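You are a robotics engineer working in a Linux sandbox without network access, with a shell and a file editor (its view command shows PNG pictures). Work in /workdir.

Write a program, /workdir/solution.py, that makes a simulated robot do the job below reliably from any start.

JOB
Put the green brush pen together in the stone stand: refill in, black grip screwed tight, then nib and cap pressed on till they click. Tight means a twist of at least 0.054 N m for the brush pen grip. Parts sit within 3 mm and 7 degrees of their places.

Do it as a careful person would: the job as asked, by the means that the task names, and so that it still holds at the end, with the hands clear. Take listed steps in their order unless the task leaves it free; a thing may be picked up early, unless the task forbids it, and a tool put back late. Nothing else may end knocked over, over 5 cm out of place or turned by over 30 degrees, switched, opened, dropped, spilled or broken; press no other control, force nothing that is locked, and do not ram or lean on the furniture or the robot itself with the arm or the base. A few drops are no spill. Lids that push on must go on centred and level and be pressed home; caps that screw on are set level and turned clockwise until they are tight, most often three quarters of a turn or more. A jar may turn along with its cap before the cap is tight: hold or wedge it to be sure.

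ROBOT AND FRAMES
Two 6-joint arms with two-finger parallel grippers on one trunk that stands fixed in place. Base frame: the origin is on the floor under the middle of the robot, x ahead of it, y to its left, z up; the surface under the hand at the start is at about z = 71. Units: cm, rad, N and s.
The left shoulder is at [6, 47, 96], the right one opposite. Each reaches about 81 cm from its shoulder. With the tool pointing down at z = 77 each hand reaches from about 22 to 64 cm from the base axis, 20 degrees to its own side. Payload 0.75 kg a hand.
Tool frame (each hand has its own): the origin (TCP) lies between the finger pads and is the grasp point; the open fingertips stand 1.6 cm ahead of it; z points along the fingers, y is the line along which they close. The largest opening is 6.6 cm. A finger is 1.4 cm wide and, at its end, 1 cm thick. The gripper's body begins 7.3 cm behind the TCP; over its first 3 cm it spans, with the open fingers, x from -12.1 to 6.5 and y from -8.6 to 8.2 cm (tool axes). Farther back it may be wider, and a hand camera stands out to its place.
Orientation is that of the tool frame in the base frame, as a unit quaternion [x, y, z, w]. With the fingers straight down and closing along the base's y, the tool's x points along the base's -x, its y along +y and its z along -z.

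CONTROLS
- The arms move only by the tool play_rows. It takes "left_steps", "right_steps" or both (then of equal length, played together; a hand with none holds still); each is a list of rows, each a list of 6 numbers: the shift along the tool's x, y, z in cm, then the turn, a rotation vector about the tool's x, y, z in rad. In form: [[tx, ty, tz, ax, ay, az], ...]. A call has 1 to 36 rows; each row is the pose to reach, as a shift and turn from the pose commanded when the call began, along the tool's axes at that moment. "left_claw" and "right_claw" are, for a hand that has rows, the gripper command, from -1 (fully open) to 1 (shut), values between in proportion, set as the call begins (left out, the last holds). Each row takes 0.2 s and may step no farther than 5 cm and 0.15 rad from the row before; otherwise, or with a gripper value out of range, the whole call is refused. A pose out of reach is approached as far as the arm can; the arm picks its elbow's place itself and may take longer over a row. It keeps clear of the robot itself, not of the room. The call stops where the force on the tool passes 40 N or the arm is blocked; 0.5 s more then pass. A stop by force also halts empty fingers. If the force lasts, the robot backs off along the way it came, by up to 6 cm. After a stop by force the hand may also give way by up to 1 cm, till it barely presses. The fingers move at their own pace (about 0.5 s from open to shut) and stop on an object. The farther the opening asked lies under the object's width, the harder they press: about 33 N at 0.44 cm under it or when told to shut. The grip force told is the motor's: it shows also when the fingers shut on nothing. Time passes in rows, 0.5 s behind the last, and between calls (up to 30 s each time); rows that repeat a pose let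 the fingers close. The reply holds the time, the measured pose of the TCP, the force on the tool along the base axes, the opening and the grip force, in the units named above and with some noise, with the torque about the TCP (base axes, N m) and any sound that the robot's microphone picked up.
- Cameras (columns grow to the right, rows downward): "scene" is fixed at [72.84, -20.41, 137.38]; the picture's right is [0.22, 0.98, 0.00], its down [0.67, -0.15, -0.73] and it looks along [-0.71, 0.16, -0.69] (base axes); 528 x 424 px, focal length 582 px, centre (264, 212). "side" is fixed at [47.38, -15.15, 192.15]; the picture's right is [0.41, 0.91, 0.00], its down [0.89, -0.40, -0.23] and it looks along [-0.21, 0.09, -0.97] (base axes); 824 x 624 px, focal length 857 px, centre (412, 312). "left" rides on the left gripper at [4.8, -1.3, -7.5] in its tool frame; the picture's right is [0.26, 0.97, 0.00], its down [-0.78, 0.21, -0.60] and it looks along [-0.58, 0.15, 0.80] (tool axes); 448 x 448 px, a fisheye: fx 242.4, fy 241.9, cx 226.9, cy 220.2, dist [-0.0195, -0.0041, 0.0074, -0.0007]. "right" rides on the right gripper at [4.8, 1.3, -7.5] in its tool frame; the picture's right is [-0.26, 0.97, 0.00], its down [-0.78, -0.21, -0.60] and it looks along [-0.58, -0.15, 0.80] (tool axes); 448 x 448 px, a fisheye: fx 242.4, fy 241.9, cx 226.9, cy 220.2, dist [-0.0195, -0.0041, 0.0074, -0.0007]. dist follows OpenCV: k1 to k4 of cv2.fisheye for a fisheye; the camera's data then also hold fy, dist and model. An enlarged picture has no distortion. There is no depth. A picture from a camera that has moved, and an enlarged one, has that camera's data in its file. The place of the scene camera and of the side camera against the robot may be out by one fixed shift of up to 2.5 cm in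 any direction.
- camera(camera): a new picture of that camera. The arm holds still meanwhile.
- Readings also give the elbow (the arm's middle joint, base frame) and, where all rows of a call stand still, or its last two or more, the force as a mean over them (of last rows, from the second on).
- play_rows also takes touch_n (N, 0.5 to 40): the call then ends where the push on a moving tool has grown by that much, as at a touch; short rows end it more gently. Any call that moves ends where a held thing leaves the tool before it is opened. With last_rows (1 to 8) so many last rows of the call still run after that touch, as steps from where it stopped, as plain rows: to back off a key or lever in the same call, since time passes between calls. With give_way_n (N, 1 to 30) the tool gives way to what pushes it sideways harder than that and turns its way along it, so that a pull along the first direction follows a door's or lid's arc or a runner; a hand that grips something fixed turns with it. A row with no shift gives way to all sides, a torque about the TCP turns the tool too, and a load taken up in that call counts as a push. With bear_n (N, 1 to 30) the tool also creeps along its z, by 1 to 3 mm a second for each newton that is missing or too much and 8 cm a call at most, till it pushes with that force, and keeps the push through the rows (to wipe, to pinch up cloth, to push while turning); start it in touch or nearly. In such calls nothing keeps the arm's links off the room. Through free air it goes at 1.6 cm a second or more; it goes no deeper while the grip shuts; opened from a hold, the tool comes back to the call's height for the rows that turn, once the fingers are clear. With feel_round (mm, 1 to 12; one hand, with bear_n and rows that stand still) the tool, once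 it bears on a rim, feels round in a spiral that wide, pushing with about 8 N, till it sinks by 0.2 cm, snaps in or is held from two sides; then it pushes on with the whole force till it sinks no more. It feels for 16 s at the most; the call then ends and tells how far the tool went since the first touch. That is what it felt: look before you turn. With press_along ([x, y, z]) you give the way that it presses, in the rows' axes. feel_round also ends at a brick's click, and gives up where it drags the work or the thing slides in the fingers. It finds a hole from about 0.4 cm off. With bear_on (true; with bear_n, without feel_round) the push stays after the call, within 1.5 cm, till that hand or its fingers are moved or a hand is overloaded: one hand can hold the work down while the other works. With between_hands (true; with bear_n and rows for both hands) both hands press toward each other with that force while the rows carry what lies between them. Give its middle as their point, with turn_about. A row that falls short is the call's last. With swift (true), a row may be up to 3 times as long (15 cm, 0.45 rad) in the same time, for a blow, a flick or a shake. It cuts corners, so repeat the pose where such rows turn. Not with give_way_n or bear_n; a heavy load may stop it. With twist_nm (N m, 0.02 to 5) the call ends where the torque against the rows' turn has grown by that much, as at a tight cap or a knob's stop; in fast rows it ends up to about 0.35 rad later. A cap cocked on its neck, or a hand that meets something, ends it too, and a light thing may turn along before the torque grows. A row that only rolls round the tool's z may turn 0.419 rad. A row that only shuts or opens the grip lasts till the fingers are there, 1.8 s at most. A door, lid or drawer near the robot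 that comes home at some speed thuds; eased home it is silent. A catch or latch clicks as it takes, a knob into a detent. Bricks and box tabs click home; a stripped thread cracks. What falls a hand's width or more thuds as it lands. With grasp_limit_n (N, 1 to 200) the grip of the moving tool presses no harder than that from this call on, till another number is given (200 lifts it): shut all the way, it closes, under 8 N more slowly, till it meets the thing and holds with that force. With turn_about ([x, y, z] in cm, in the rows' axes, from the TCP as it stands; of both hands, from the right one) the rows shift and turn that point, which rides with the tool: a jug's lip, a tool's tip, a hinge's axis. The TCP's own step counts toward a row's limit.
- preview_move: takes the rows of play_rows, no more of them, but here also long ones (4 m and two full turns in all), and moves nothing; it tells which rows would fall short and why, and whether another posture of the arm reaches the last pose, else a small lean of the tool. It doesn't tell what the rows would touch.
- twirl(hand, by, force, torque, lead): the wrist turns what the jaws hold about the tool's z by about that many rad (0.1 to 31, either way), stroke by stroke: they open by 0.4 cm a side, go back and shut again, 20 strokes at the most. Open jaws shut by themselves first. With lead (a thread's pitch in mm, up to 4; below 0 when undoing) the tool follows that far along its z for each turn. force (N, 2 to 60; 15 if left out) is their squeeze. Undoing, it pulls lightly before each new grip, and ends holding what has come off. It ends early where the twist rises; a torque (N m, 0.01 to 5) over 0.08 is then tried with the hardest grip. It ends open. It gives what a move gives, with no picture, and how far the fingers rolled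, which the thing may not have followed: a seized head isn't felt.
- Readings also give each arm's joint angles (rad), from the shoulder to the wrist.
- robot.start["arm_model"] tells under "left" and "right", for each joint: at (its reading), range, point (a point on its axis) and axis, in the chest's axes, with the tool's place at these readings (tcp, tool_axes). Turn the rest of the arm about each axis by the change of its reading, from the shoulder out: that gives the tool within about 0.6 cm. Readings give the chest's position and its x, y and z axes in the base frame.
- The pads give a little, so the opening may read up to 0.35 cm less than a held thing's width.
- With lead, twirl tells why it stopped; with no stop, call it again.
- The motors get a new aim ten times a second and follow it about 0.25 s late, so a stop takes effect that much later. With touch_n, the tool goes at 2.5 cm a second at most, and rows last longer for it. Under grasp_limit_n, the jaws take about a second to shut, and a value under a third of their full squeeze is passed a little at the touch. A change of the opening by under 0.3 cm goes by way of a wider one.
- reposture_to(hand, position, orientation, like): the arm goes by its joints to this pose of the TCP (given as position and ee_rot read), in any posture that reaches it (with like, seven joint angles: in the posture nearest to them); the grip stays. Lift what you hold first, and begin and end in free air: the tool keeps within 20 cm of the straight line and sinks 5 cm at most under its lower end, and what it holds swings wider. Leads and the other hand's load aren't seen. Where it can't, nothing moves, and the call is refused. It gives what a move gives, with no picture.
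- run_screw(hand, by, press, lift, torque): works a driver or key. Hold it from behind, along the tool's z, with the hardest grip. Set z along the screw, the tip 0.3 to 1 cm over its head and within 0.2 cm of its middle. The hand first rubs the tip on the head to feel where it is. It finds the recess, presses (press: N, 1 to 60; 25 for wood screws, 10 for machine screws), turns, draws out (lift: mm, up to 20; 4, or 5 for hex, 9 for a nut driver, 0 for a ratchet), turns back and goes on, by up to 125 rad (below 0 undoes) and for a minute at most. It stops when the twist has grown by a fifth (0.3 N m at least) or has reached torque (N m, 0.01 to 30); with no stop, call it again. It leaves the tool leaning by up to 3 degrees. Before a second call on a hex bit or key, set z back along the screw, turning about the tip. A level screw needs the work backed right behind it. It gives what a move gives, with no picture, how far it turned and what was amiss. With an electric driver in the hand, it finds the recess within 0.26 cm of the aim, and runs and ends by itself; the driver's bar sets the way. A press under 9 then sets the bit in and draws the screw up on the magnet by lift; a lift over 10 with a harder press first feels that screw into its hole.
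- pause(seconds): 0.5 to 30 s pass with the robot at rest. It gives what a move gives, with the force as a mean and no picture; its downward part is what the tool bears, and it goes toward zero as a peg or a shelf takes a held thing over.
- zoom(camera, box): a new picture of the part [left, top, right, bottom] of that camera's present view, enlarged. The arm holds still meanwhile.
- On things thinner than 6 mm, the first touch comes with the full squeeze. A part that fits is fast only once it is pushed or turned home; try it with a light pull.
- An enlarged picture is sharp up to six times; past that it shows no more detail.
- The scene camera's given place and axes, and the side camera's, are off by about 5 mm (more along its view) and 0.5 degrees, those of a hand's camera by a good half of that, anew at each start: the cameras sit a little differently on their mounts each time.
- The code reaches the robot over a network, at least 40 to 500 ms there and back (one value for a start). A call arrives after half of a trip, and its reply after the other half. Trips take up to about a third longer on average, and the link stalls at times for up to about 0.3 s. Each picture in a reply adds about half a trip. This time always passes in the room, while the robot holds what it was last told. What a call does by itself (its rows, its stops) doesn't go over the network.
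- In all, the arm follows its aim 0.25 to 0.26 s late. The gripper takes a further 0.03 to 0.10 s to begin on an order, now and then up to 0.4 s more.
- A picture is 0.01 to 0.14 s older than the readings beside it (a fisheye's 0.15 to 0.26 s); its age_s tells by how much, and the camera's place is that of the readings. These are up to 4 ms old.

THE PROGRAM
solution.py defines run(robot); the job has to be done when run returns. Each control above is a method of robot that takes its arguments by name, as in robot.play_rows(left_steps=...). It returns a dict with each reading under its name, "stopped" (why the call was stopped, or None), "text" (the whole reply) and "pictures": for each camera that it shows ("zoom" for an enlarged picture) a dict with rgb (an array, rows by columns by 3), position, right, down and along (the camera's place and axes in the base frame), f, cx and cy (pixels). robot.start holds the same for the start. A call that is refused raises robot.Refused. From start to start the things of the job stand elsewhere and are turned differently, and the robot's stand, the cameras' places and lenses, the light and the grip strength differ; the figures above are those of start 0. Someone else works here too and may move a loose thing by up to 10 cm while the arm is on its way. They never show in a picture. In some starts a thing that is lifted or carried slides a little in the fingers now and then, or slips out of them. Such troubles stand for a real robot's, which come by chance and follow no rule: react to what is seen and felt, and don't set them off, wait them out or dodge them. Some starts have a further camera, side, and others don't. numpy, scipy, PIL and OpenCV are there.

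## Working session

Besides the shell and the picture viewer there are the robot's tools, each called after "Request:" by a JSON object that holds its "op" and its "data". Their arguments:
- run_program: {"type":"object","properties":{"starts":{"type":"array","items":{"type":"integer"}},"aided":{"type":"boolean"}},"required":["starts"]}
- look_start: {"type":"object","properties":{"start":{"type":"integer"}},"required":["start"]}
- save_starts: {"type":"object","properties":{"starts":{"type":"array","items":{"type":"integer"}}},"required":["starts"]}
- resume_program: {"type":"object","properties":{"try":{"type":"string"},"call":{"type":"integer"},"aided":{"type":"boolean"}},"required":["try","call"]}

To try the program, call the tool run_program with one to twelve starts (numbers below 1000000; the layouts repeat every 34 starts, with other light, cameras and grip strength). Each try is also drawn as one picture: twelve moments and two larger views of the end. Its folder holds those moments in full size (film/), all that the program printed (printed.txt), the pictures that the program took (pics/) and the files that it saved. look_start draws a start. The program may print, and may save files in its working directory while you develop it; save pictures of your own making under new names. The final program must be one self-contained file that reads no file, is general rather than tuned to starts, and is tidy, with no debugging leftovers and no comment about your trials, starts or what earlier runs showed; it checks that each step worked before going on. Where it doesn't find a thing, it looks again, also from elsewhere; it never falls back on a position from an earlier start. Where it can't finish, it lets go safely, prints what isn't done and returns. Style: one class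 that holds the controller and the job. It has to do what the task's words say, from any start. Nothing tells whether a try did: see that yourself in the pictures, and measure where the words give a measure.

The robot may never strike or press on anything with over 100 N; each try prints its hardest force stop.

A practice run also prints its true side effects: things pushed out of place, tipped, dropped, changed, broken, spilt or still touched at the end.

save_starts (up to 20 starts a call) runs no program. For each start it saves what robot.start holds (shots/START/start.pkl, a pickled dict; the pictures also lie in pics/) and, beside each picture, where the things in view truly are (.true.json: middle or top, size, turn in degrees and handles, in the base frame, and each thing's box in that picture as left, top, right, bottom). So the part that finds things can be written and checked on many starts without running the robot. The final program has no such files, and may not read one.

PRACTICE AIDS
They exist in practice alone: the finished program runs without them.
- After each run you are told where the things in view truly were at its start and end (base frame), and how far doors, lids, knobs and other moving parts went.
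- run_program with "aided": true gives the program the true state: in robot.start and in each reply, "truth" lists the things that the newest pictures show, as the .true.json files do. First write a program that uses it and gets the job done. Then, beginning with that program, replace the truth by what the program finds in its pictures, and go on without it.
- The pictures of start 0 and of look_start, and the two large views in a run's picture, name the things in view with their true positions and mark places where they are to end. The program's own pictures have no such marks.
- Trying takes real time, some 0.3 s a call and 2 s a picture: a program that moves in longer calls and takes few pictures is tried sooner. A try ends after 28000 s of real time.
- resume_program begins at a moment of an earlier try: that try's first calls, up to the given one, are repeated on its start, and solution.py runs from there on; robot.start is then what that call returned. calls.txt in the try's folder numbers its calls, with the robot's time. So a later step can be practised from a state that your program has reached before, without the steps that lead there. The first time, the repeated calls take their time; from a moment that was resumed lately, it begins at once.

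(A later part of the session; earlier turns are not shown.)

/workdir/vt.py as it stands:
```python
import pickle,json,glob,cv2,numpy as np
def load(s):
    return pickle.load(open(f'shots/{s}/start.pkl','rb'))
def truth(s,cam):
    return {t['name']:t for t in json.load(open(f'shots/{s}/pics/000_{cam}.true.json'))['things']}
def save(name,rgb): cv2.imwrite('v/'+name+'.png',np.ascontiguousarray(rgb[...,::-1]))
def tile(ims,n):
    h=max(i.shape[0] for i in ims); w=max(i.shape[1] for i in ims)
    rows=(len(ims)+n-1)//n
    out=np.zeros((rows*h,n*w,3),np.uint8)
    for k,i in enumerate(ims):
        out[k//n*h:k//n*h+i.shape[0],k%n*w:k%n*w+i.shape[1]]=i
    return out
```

```bash
cd /workdir; head -8 runs/005_start3/printed.txt; sed -n 8,52p runs/005_start3/printed.txt | cut -d' ' -f1,4- | cut -c1-110; cat >> vt.py <<'E'
def runlog(r):
    return pickle.load(open(glob.glob(f'/workdir/runs/{r:03d}_*')[0]+'/log.pkl','rb'))
def pics(L):
    return [(i,k,p) for i,(n,kw,r) in enumerate(L) if i>0 for k,p in r['pictures'].items()]
def lab(im,t):
    im=im.copy(); cv2.putText(im,str(t),(3,14),0,0.5,(255,255,0),1); return im
E
python3 -c "
from vt import *
P=pics(runlog(5))
save('a',tile([lab(p['rgb'],i) for i,k,p in P[:12]],4))
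save('b',tile([lab(p['rgb'],i) for i,k,p in P[12:]],4))
"
```

```text
1  left cmd [ 34.  14. 100.] err [ 0.04 -0.19 -0.84] [0.8 0.6 0.1] F [9.3, -11.7, 0.3] T [0.02, 0.02, 0.0] w 6.56 0.1 
2  right cmd [ 41. -11.  92.] err [-0.2  -0.22  0.36] [-0.   0.1 -0.7] F [-8.9, -11.6, 0.1] T [-0.2, 0.3, -0.07] w 6.58 0.1 
4  right cmd [ 40. -10.  86.] err [0.35 0.1  0.77] [ 0.4 -0.5 -0.5] F [0.8, 1.3, 6.6] T [-0.23, 0.06, -0.25] w 6.58 0.0 
11  right cmd [ 48. -10.  94.] err [-0.16  0.13  0.33] [ 0.2 -0.3  0. ] F [-20.9, -17.4, -4.6] T [0.08, -0.26, 0.0] w 6.58 0.0 
18  right cmd [ 42. -12.  90.] err [ 0.05 -0.08 -1.23] [-1.1  1.  -0.3] F [13.2, 12.3, -2.6] T [-0.26, 0.2, 0.0] w 6.58 0.1 
19  left cmd [34. 13. 90.] err [ 0.16 -0.25  1.03] [-1.1 -0.9 -0.3] F [0.5, -1.0, 5.0] T [0.04, -0.03, -0.08] w 6.56 0.1 
22  right cmd [ 42. -12.  90.] err [-0.04 -0.06 -1.14] [-1.1  1.  -0.4] F [7.5, 6.4, -4.2] T [0.14, -0.01, 0.02] w 0.0 25.0 
27  right cmd [ 42.15 -12.    90.  ] err [-0.2  -0.05 -1.11] [-1.1  0.9 -0.4] F [3.0, 1.9, -4.8] T [0.15, -0.08, 0.01] w 0.0 24.8 
27 cmd [ 42.15 -12.    90.  ] err [-0.2  -0.05 -1.11] [-1.1  0.9 -0.4] F [3.0, 1.9, -4.8] T [0.15, -0.08, 0.01
28 cmd [ 42.3 -12.   90. ] err [-0.31 -0.06 -1.09] [-1.1  0.9 -0.4] F [-2.6, -1.9, -6.3] T [0.22, -0.24, 0.01]
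29 cmd [ 42.45 -12.    90.  ] err [-0.36  0.01 -0.92] [-1.   0.8 -0.3] F [-3.7, -2.9, -5.0] T [0.19, -0.23, -0
30 cmd [ 42.6 -12.   90. ] err [-0.34 -0.02 -0.77] [-0.9  0.6 -0.3] F [-4.6, -3.5, -4.5] T [0.17, -0.28, 0.0] 
31 cmd [ 42.75 -12.    90.  ] err [-0.26 -0.03 -0.58] [-0.8  0.4 -0.3] F [-7.7, -5.2, -3.1] T [0.14, -0.27, 0.
32 cmd [ 42.9 -12.   90. ] err [-0.29 -0.08 -0.53] [-0.6  0.3 -0.1] F [-7.4, -5.6, -3.8] T [0.19, -0.25, 0.0] 
33 cmd [ 43.05 -12.    90.  ] err [-0.25  0.03 -0.2 ] [-0.4  0.2 -0.1] F [-8.0, -6.7, -2.7] T [0.08, -0.27, -0
34 cmd [ 43.2 -12.   90. ] err [-0.28 -0.03 -0.19] [-0.4  0.1 -0.1] F [-9.7, -7.9, -1.6] T [-0.08, 0.02, 0.01]
35 cmd [ 43.05 -12.    90.  ] err [-0.12 -0.03 -0.17] [-0.4  0.2 -0.1] F [-1.2, -0.1, 0.9] T [-0.24, 0.19, 0.0
36 cmd [ 42.9 -12.   90. ] err [ 0.04 -0.02 -0.17] [-0.4  0.1 -0.1] F [3.9, 3.0, 2.1] T [-0.21, 0.19, 0.03] w 
37 cmd [ 42.75 -12.    90.  ] err [ 0.2   0.   -0.18] [-0.4  0.1 -0.1] F [6.6, 6.0, 2.8] T [-0.19, 0.24, 0.01]
38 cmd [ 42.6 -12.   90. ] err [ 0.19 -0.03 -0.33] [-0.3  0.2 -0.2] F [8.1, 7.0, 1.7] T [-0.21, 0.25, 0.03] w 
39 cmd [ 42.45 -12.    90.  ] err [ 0.22 -0.01 -0.45] [-0.5  0.4 -0.4] F [10.1, 8.0, 0.3] T [-0.19, 0.3, 0.02]
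40 cmd [ 42.3 -12.   90. ] err [ 0.24 -0.08 -0.57] [-0.6  0.5 -0.4] F [9.8, 8.6, -0.2] T [-0.2, 0.29, -0.01] w
41 cmd [ 42.15 -12.    90.  ] err [ 0.21 -0.1  -0.76] [-0.7  0.7 -0.4] F [10.6, 9.2, 0.0] T [-0.18, 0.31, -0.0
42 cmd [ 42. -12.  90.] err [ 0.14 -0.13 -0.98] [-0.9  0.8 -0.4] F [11.5, 8.7, -1.7] T [-0.15, 0.26, 0.0] w 0.
43 cmd [ 41.85 -12.    90.  ] err [ 0.03 -0.13 -1.2 ] [-1.1  1.  -0.4] F [13.4, 11.7, -2.5] T [-0.2, 0.29, -0.
44 cmd [ 41.7 -12.   90. ] err [ 0.09 -0.06 -1.18] [-1.1  1.  -0.4] F [13.3, 12.4, -2.0] T [-0.11, 0.22, 0.0] 
45 cmd [ 41.55 -12.    90.  ] err [ 0.09 -0.1  -1.23] [-1.3  1.1 -0.3] F [12.9, 12.1, -2.3] T [-0.16, 0.27, -0
46 cmd [ 41.4 -12.   90. ] err [ 0.06 -0.16 -1.25] [-1.2  1.1 -0.2] F [13.6, 13.0, -2.1] T [-0.18, 0.24, -0.03
47 cmd [ 42. -12.  90.] err [-0.29 -0.04 -0.94] [-1.   0.7 -0.2] F [-4.3, -3.2, -5.7] T [0.18, -0.23, 0.02] w 
48 cmd [ 42.   -11.85  90.  ] err [-0.18 -0.2  -0.82] [-0.9  0.6 -0.1] F [-5.2, -4.0, -4.9] T [0.16, -0.22, 0.
49 cmd [ 42.  -11.7  90. ] err [-0.11 -0.29 -0.69] [-0.7  0.6 -0.3] F [-4.7, -5.6, -4.1] T [0.23, -0.21, 0.0] 
50 cmd [ 42.   -11.55  90.  ] err [-0.09 -0.23 -0.48] [-0.5  0.5 -0.3] F [-5.7, -6.6, -4.2] T [0.26, -0.16, -0
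51 cmd [ 42.  -11.4  90. ] err [-0.1  -0.28 -0.41] [-0.5  0.4 -0.2] F [-6.4, -6.5, -3.7] T [0.27, -0.16, 0.04]
52 cmd [ 42.   -11.25  90.  ] err [-0.1  -0.25 -0.27] [-0.3  0.2 -0.2] F [-6.5, -8.5, -3.5] T [0.26, -0.17, 0.
53 cmd [ 42.  -11.1  90. ] err [-0.07 -0.21 -0.07] [-0.3  0.1 -0.2] F [-7.6, -9.1, -1.5] T [0.2, -0.1, 0.0] w 
54 cmd [ 42.   -10.95  90.  ] err [-0.12 -0.18  0.03] [-0.1  0.  -0.2] F [-8.9, -10.7, -1.4] T [0.19, -0.14, -
55 cmd [ 42.  -10.8  90. ] err [-0.08 -0.14  0.27] [ 0.1 -0.2 -0.3] F [-8.3, -10.8, -1.6] T [0.23, -0.15, -0.0
56 cmd [ 42.   -10.95  90.  ] err [-0.07  0.02  0.28] [ 0.1 -0.2 -0.2] F [-3.5, -4.3, 1.5] T [0.01, 0.05, -0.0
57 cmd [ 42.  -11.1  90. ] err [-0.07  0.17  0.27] [ 0.1 -0.2 -0.2] F [-3.2, -1.8, 1.2] T [-0.02, 0.02, -0.03]
58 cmd [ 42.   -11.25  90.  ] err [-0.03  0.22  0.25] [-0.  -0.2 -0.1] F [3.7, 4.4, 4.0] T [-0.28, 0.21, -0.01
59 cmd [ 42.  -11.4  90. ] err [-0.02  0.34  0.23] [-0.  -0.2 -0.1] F [3.3, 4.1, 2.4] T [-0.18, 0.11, -0.01] w
60 cmd [ 42.   -11.55  90.  ] err [-0.04  0.28  0.02] [-0.2 -0.  -0.1] F [5.3, 6.5, 2.6] T [-0.2, 0.1, 0.0] w 
61 cmd [ 42.  -11.7  90. ] err [-0.07  0.25 -0.23] [-0.4  0.2 -0.1] F [6.5, 8.1, 1.9] T [-0.27, 0.17, 0.02] w 
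62 cmd [ 42.   -11.85  90.  ] err [-0.11  0.24 -0.37] [-0.6  0.3 -0. ] F [7.3, 8.3, 1.0] T [-0.22, 0.17, -0.02
63 cmd [ 42. -12.  90.] err [-0.04  0.28 -0.42] [-0.6  0.3 -0.1] F [8.6, 9.1, 0.6] T [-0.26, 0.13, 0.0] w 0.0 
64 cmd [ 42.   -12.15  90.  ] err [-0.07  0.23 -0.61] [-0.8  0.5 -0.1] F [8.5, 10.8, -0.3] T [-0.27, 0.16, 0.0
65 cmd [ 42.  -12.3  90. ] err [-0.12  0.15 -0.84] [-0.9  0.6 -0.1] F [9.4, 10.5, -1.1] T [-0.23, 0.1, 0.01] w
66 cmd [ 42.   -12.45  90.  ] err [-0.09  0.11 -0.97] [-1.   0.8 -0.2] F [10.7, 11.8, -1.0] T [-0.28, 0.18, 0.
67 cmd [ 42.  -12.6  90. ] err [-0.06  0.21 -0.99] [-1.   0.8 -0.2] F [9.4, 10.1, -1.3] T [-0.2, 0.06, 0.01] w
68 cmd [ 42. -12.  90.] err [-0.1  -0.2  -0.85] [-0.9  0.7 -0.4] F [-3.3, -5.6, -4.4] T [0.2, -0.11, 0.0] w 0.
69 cmd [ 42.   -12.    90.15] err [-0.13 -0.19 -0.97] [-0.9  0.7 -0.4] F [-4.0, -3.8, -5.7] T [0.25, -0.18, -0
70 cmd [ 42.  -12.   90.3] err [-0.14 -0.19 -1.04] [-0.9  0.8 -0.2] F [-1.4, -2.1, -5.2] T [0.22, -0.19, -0.04
71 cmd [ 42.   -12.    90.45] err [-0.18 -0.22 -1.17] [-1.1  0.9 -0.3] F [-1.4, -1.6, -6.9] T [0.24, -0.2, -0.
```

View /workdir/v/a.png

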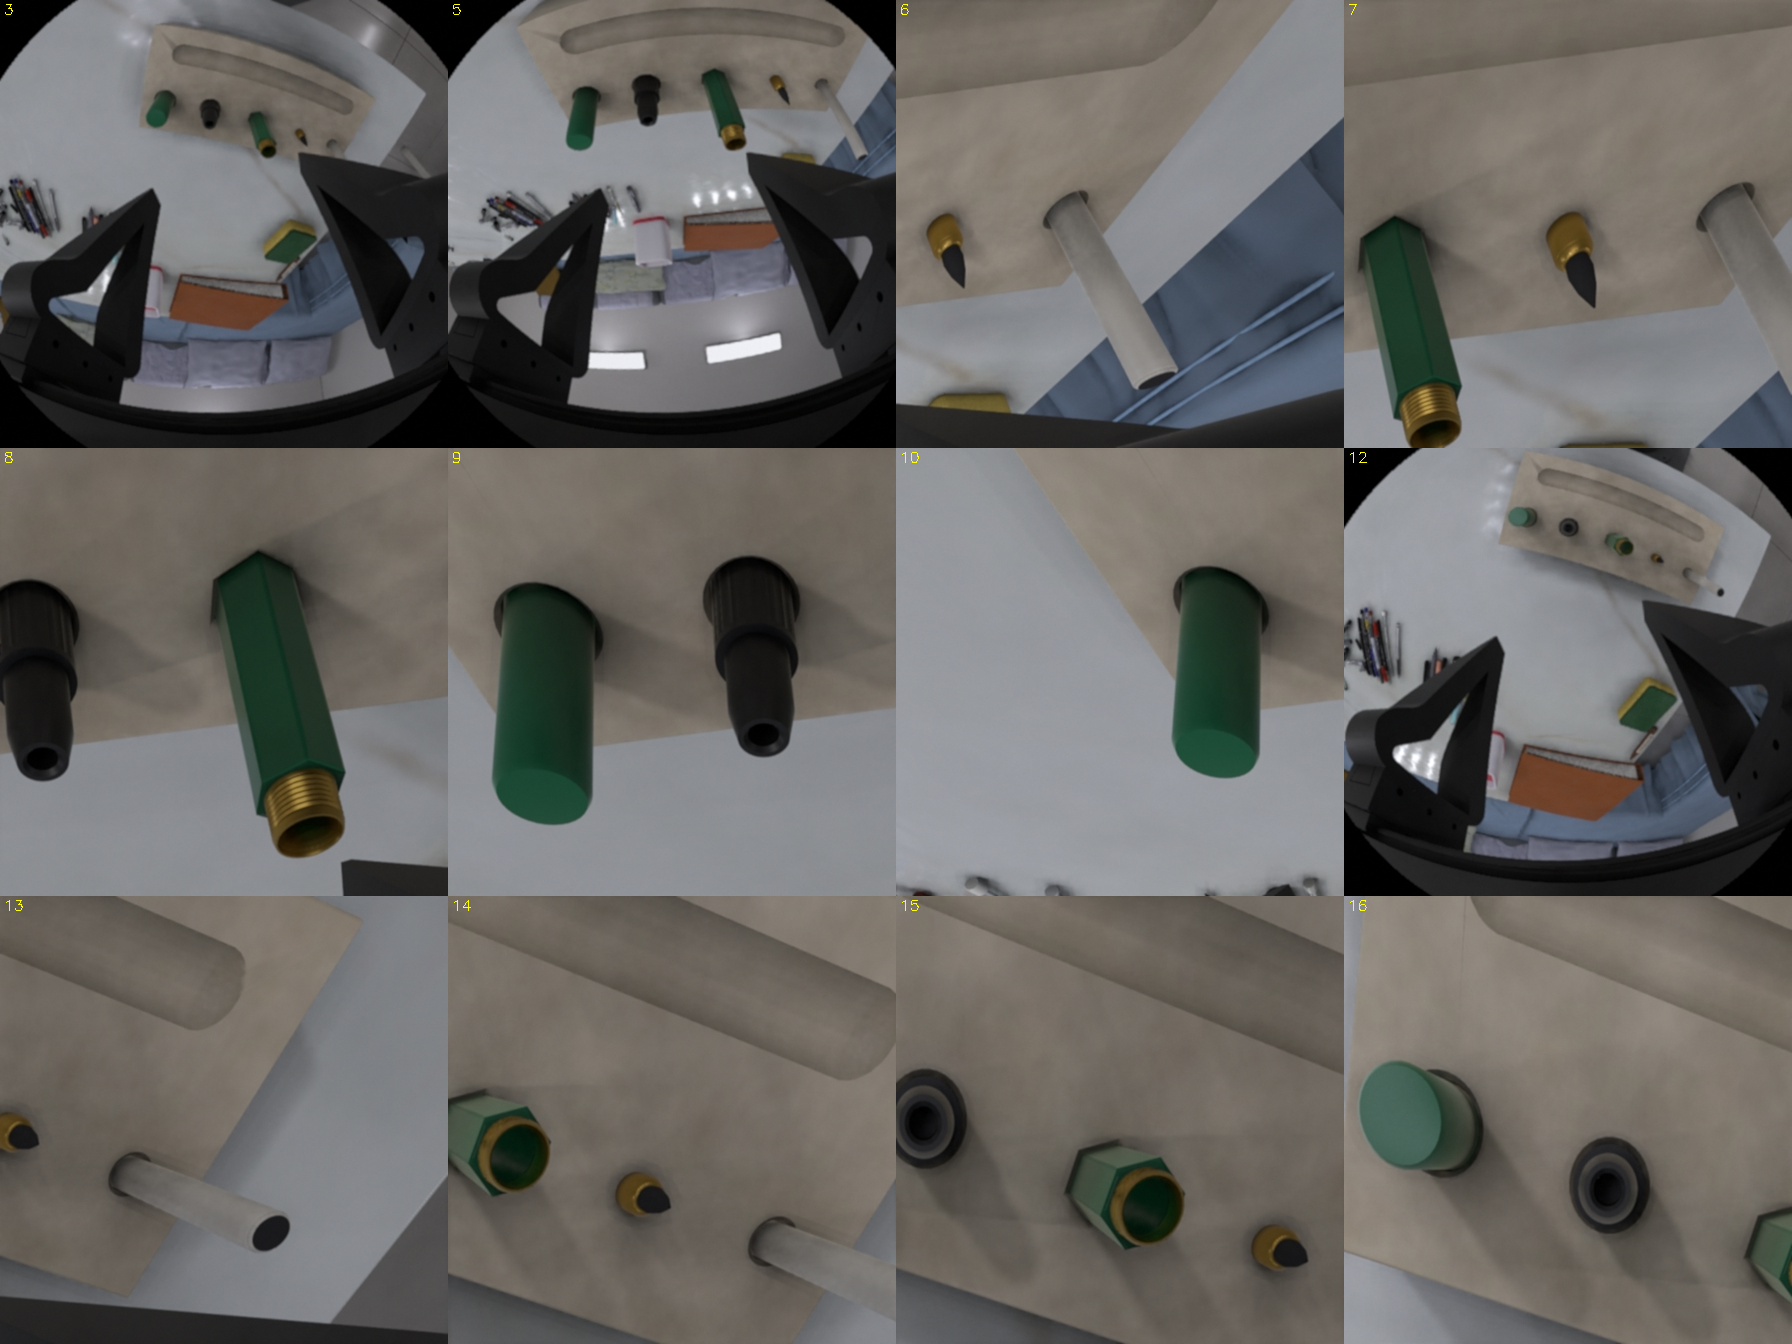

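View /workdir/v/b.png

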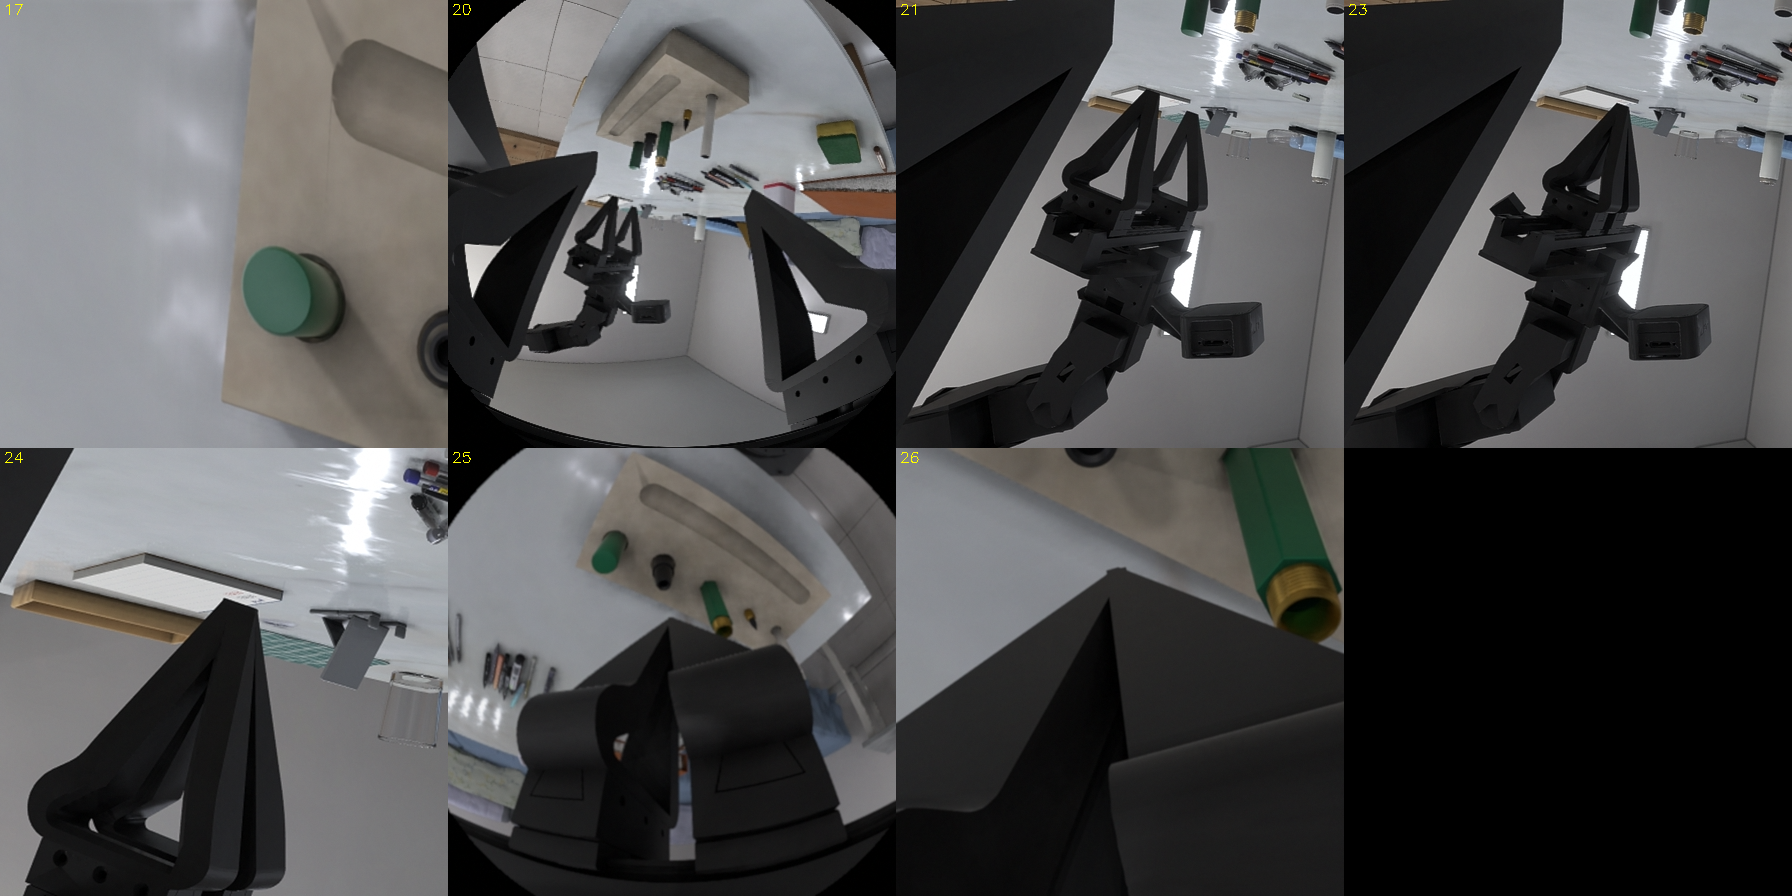

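```bash
cd /workdir
cat > kin.py <<'E'
import numpy as np
from scipy.spatial.transform import Rotation as Rot
J6=[0,1,3,4,5,6]
def rot(v): return Rot.from_rotvec(v).as_matrix()
def fk(m,q,chest=np.array([0,0,96.])):
    R=np.eye(3); t=np.zeros(3); ax=[];pt=[]
    for qi,j in zip(q,J6):
        a=np.array(m['axis'][j]); a/=np.linalg.norm(a); p=np.array(m['point'][j])
        ax.append(R@a); pt.append(R@p+t)
        Rj=rot(a*(qi-m['at'][j])); t=t+R@(p-Rj@p); R=R@Rj
    T=np.eye(4); A=np.array(m['tool_axes']).T
    T[:3,:3]=R@Rot.from_matrix(A).as_matrix(); T[:3,3]=R@m['tcp']+t
    Jm=np.array([np.r_[np.cross(a,T[:3,3]-p),a] for a,p in zip(ax,pt)]).T
    T[:3,3]+=chest
    return T,Jm
def ik(m,T,q):
    q=np.array(q,float)
    for i in range(30):
        A,Jm=fk(m,q); e=np.r_[T[:3,3]-A[:3,3],Rot.from_matrix(T[:3,:3]@A[:3,:3].T).as_rotvec()]
        q+=np.linalg.solve(Jm,e)
        if np.abs(e).max()<1e-6: break
    return q
def mat(p,R):
    T=np.eye(4); T[:3,:3]=R.as_matrix() if hasattr(R,'as_matrix') else R; T[:3,3]=p; return T
E
cat > a1.py <<'E'
from vt import *; from kin import *
np.set_printoptions(precision=1,suppress=True,linewidth=170)
L=runlog(5); st=L[0][2]; h='right'; m=st['arm_model'][h]
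qq=np.array(m['at'])[J6]
print(fk(m,np.array([0,0,0,0,0,0.]))[0].round(3).tolist())
C=fk(m,qq)[0]; qp=None
D=[]
for i,(n,kw,r) in enumerate(L):
    if n!='play_rows' or h+'_steps' not in kw: continue
    row=np.array(kw[h+'_steps'][-1]); C=C@mat(row[:3],rot(row[3:]))
    q=np.array(r[h+'_joint angles'])[J6]
    qc=ik(m,C,q); T,Jm=fk(m,q)
    Jm[:3]/=100
    tau=Jm.T@np.r_[r[h+'_ft_force'],r[h+'_wrist_torque']]
    D.append((qc,q,tau))
    if i<48 or i>68 and i%2: print(i,'dqc',(qc-(qp if qp is not None else qc))*1e3,'lag',(qc-q)*1e3,'tau*10',tau*10,'fkerr',np.abs(T[:3,3]-r[h+'_position']).max().round(2))
    qp=qc
qc,q,tau=[np.array(x) for x in zip(*D)]
for j in range(6):
    print(j,np.polyfit((qc-q)[5:,j],tau[5:,j],1).round(3).tolist(),np.corrcoef((qc-q)[5:,j],tau[5:,j])[0,1].round(2))
E
python3 a1.py
```

```text
[[1.0, -0.001, -0.001, 11.945], [0.001, 1.0, -0.0, -47.001], [0.001, 0.0, 1.0, 175.989], [0.0, 0.0, 0.0, 1.0]]
2 dqc [0. 0. 0. 0. 0. 0.] lag [ -0.   10.3  -3.5   0.4 -11.8 -10.8] tau*10 [-9.2  8.3 45.8 -0.3 31.8  0.6] fkerr 0.03
4 dqc [ 164.8   39.6  274.7 -703.4 -353.4 1064.7] lag [ 4.8  9.9 11.2 -3.  -9.2  3.9] tau*10 [ -1.  -32.1 -24.1  -4.3  -0.5   0.8] fkerr 0.06
11 dqc [ -273.3   388.9 -1111.5   797.7  1009.7 -1215.8] lag [-3.5  5.7 -0.2  2.7 -1.5 -3.9] tau*10 [ 4.7 27.9 60.   0.6 51.9  0. ] fkerr 0.04
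18 dqc [  47.6 -410.7  879.6    5.  -730.7 -217.1] lag [  0.1 -30.   10.4   5.7  -8.2  -7. ] tau*10 [ -1.8   3.3 -45.8  -1.  -30.6  -0.1] fkerr 0.02
22 dqc [-0.  0. -0. -0.  0. -0.] lag [ -0.9 -28.    8.4   5.7  -6.2  -9. ] tau*10 [ -3.   13.  -18.9  -0.2 -18.2   0. ] fkerr 0.03
27 dqc [-2.3  3.3 -5.4  0.7  2.1 -2.7] lag [ -3.2 -22.7   3.    6.4  -4.1 -11.7] tau*10 [-3.6 20.   2.8 -0.7 -6.1  0. ] fkerr 0.05
28 dqc [-2.3  3.3 -5.4  0.7  2.1 -2.7] lag [ -5.5 -19.3  -2.4   7.2  -2.  -14.3] tau*10 [ 2.4 30.6 27.1  0.6  5.9 -0.1] fkerr 0.04
29 dqc [-2.3  3.3 -5.5  0.7  2.2 -2.7] lag [ -6.8 -16.   -2.9   7.9  -3.8 -15. ] tau*10 [ 2.2 25.4 27.9  0.7  8.5  0.2] fkerr 0.01
30 dqc [-2.3  3.4 -5.5  0.7  2.2 -2.6] lag [ -7.1 -12.6  -4.4   8.6  -2.6 -13.6] tau*10 [ 3.4 23.4 29.4  0.4 10.1 -0.2] fkerr 0.03
31 dqc [-2.3  3.4 -5.5  0.7  2.2 -2.6] lag [ -5.4  -9.3  -5.    7.3  -0.4 -13.2] tau*10 [ 8.1 18.8 35.8  1.6 16.3 -0.3] fkerr 0.06
32 dqc [-2.3  3.4 -5.6  0.7  2.2 -2.6] lag [ -4.6  -5.9  -7.5   8.1   1.8 -11.8] tau*10 [ 5.3 22.2 38.   1.3 16.6 -0.1] fkerr 0.03
33 dqc [-2.2  3.4 -5.6  0.7  2.2 -2.6] lag [ -4.9  -0.5  -2.1   8.8  -3.  -13.4] tau*10 [ 3.1 17.6 38.4 -0.1 19.  -0.1] fkerr 0.08
34 dqc [-2.2  3.4 -5.6  0.7  2.2 -2.6] lag [-4.1  2.9 -7.8  6.5 -0.8 -9. ] tau*10 [ 4.8 16.5 44.4  0.9 25.6 -0.2] fkerr 0.07
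35 dqc [ 2.2 -3.4  5.6 -0.7 -2.2  2.6] lag [-1.9 -2.5 -0.1  5.8 -3.  -6.4] tau*10 [ 4.1 -1.   3.   0.7  4.4 -0.4] fkerr 0.05
36 dqc [ 2.2 -3.4  5.6 -0.7 -2.2  2.6] lag [ 0.4 -5.9  5.5  5.1 -5.2 -3.8] tau*10 [ -2.2 -10.9 -19.1  -1.1  -7.7  -0.3] fkerr 0.04
37 dqc [ 2.3 -3.4  5.6 -0.7 -2.2  2.6] lag [ 2.6 -9.3  9.   4.3 -6.4 -2.2] tau*10 [ -0.8 -16.7 -33.6  -0.  -15.6  -0. ] fkerr 0.06
38 dqc [ 2.3 -3.4  5.5 -0.7 -2.2  2.6] lag [  1.9 -12.6   9.6   3.6  -6.6  -3.6] tau*10 [ -2.3 -12.2 -35.5  -0.7 -18.3  -0.2] fkerr 0.04
39 dqc [ 2.3 -3.4  5.5 -0.7 -2.2  2.6] lag [  2.2 -16.   11.1   2.9  -6.8  -4. ] tau*10 [ -5.8  -6.4 -37.4  -1.3 -21.5  -0. ] fkerr 0.04
40 dqc [ 2.3 -3.3  5.5 -0.7 -2.2  2.7] lag [  4.5 -17.3  11.6   2.2  -7.   -1.3] tau*10 [ -2.9  -4.  -36.5  -0.3 -21.7   0.2] fkerr 0.03
41 dqc [ 2.3 -3.3  5.4 -0.7 -2.1  2.7] lag [  3.8 -20.7  12.    3.4  -8.1  -2.7] tau*10 [ -3.7  -5.9 -40.5  -0.2 -23.7   0.4] fkerr 0.06
42 dqc [ 2.3 -3.3  5.4 -0.7 -2.1  2.7] lag [  4.1 -24.    8.4   2.7  -6.2  -3. ] tau*10 [ -8.6   1.5 -36.9  -2.  -24.1   0.2] fkerr 0.03
43 dqc [ 2.3 -3.3  5.4 -0.8 -2.1  2.7] lag [  1.4 -27.3   6.8   2.9  -6.3  -6.3] tau*10 [ -4.9   3.2 -45.1  -0.9 -29.9   0.2] fkerr 0.02
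44 dqc [ 2.3 -3.3  5.4 -0.8 -2.1  2.7] lag [  1.7 -30.6  12.1   4.1  -8.4  -4.6] tau*10 [ -2.1  -0.7 -49.2   0.  -32.1   0.2] fkerr 0.02
45 dqc [ 2.3 -3.3  5.3 -0.8 -2.1  2.7] lag [  2.1 -30.8   8.5   3.4  -7.4  -3.8] tau*10 [ -2.    1.6 -46.3   0.1 -30.3   0.3] fkerr 0.08
46 dqc [ 2.4 -3.3  5.3 -0.8 -2.   2.8] lag [  2.5 -30.1   6.7   2.6  -5.5  -3.1] tau*10 [ -1.6  -0.3 -50.8   0.1 -32.6   0.4] fkerr 0.06
47 dqc [ -9.4  13.1 -21.3   3.1   8.3 -10.9] lag [ -4.9 -16.   -3.6   5.7  -1.2  -9. ] tau*10 [ 3.8 29.3 32.3  0.8 10.1 -0.3] fkerr 0.01
69 dqc [-0.  -2.  -2.2 -0.   4.2  0. ] lag [  0.1 -15.9  -4.8   3.6   1.   -7. ] tau*10 [-0.  29.2 32.8  0.7 10.4  0.4] fkerr 0.01
71 dqc [-0.  -1.9 -2.3 -0.   4.2  0. ] lag [  0.1 -19.8  -5.4   3.6   1.4  -6.9] tau*10 [-1.  32.8 25.8  0.   4.3  0.2] fkerr 0.02
73 dqc [-0.  -1.9 -2.3 -0.   4.2  0. ] lag [  0.1 -23.6  -5.    3.6   0.8  -6.8] tau*10 [-3.5 29.7 17.  -0.4 -0.7  0.4] fkerr 0.04
75 dqc [-0.  -1.9 -2.4 -0.   4.2  0. ] lag [  0.1 -25.3  -7.7   3.5   2.3  -6.8] tau*10 [-1.9 35.  23.1  0.2  1.4  0.3] fkerr 0.04
77 dqc [ 0.   1.8  2.4  0.  -4.2 -0. ] lag [ -0.9 -25.3  -0.7   3.5  -4.7  -6.8] tau*10 [-2.1 23.7  9.5 -0.5 -0.7 -0.1] fkerr 0.06
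79 dqc [ 0.   1.9  2.4  0.  -4.2 -0. ] lag [ -0.9 -19.6   6.    3.6  -8.2  -6.8] tau*10 [ -3.6   4.3 -21.3  -0.4 -14.4   0.4] fkerr 0.08
81 dqc [ 0.   1.9  2.3  0.  -4.2 -0. ] lag [ -0.9 -15.8   8.6   3.6  -7.6  -6.9] tau*10 [ -6.1  -6.6 -38.6  -1.2 -22.2   0.4] fkerr 0.01
83 dqc [ 0.   1.9  2.3  0.  -4.2 -0. ] lag [ -0.9 -11.9  11.2   3.6  -7.   -7. ] tau*10 [  0.5  -1.2 -22.5   0.3 -12.8   0.1] fkerr 0.03
85 dqc [ 0.   2.   2.2  0.  -4.2 -0. ] lag [-0.9 -8.  12.6  3.7 -8.4 -7. ] tau*10 [ -1.8 -16.1 -29.7  -0.2 -12.9   0.3] fkerr 0.06
87 dqc [ 0.   2.   2.2  0.  -4.2 -0. ] lag [-0.9 -4.   9.9  3.7 -8.7 -7.1] tau*10 [ -2.9 -19.  -33.4  -1.1 -14.6  -0.4] fkerr 0.02
89 dqc [-0.  -8.  -8.7 -0.1 16.7  0.1] lag [ -0.9 -10.    1.4   3.7  -3.2  -7. ] tau*10 [-3.4 13.4  9.3 -0.5 -0.2  0.3] fkerr 0.02
0 [-99.834, -0.219] -0.73
1 [-34.068, 0.241] -0.21
2 [-407.112, 0.77] -0.95
3 [28.874, -0.147] 0.52
4 [356.081, 1.058] 0.81
5 [2.656, 0.025] 0.31
```

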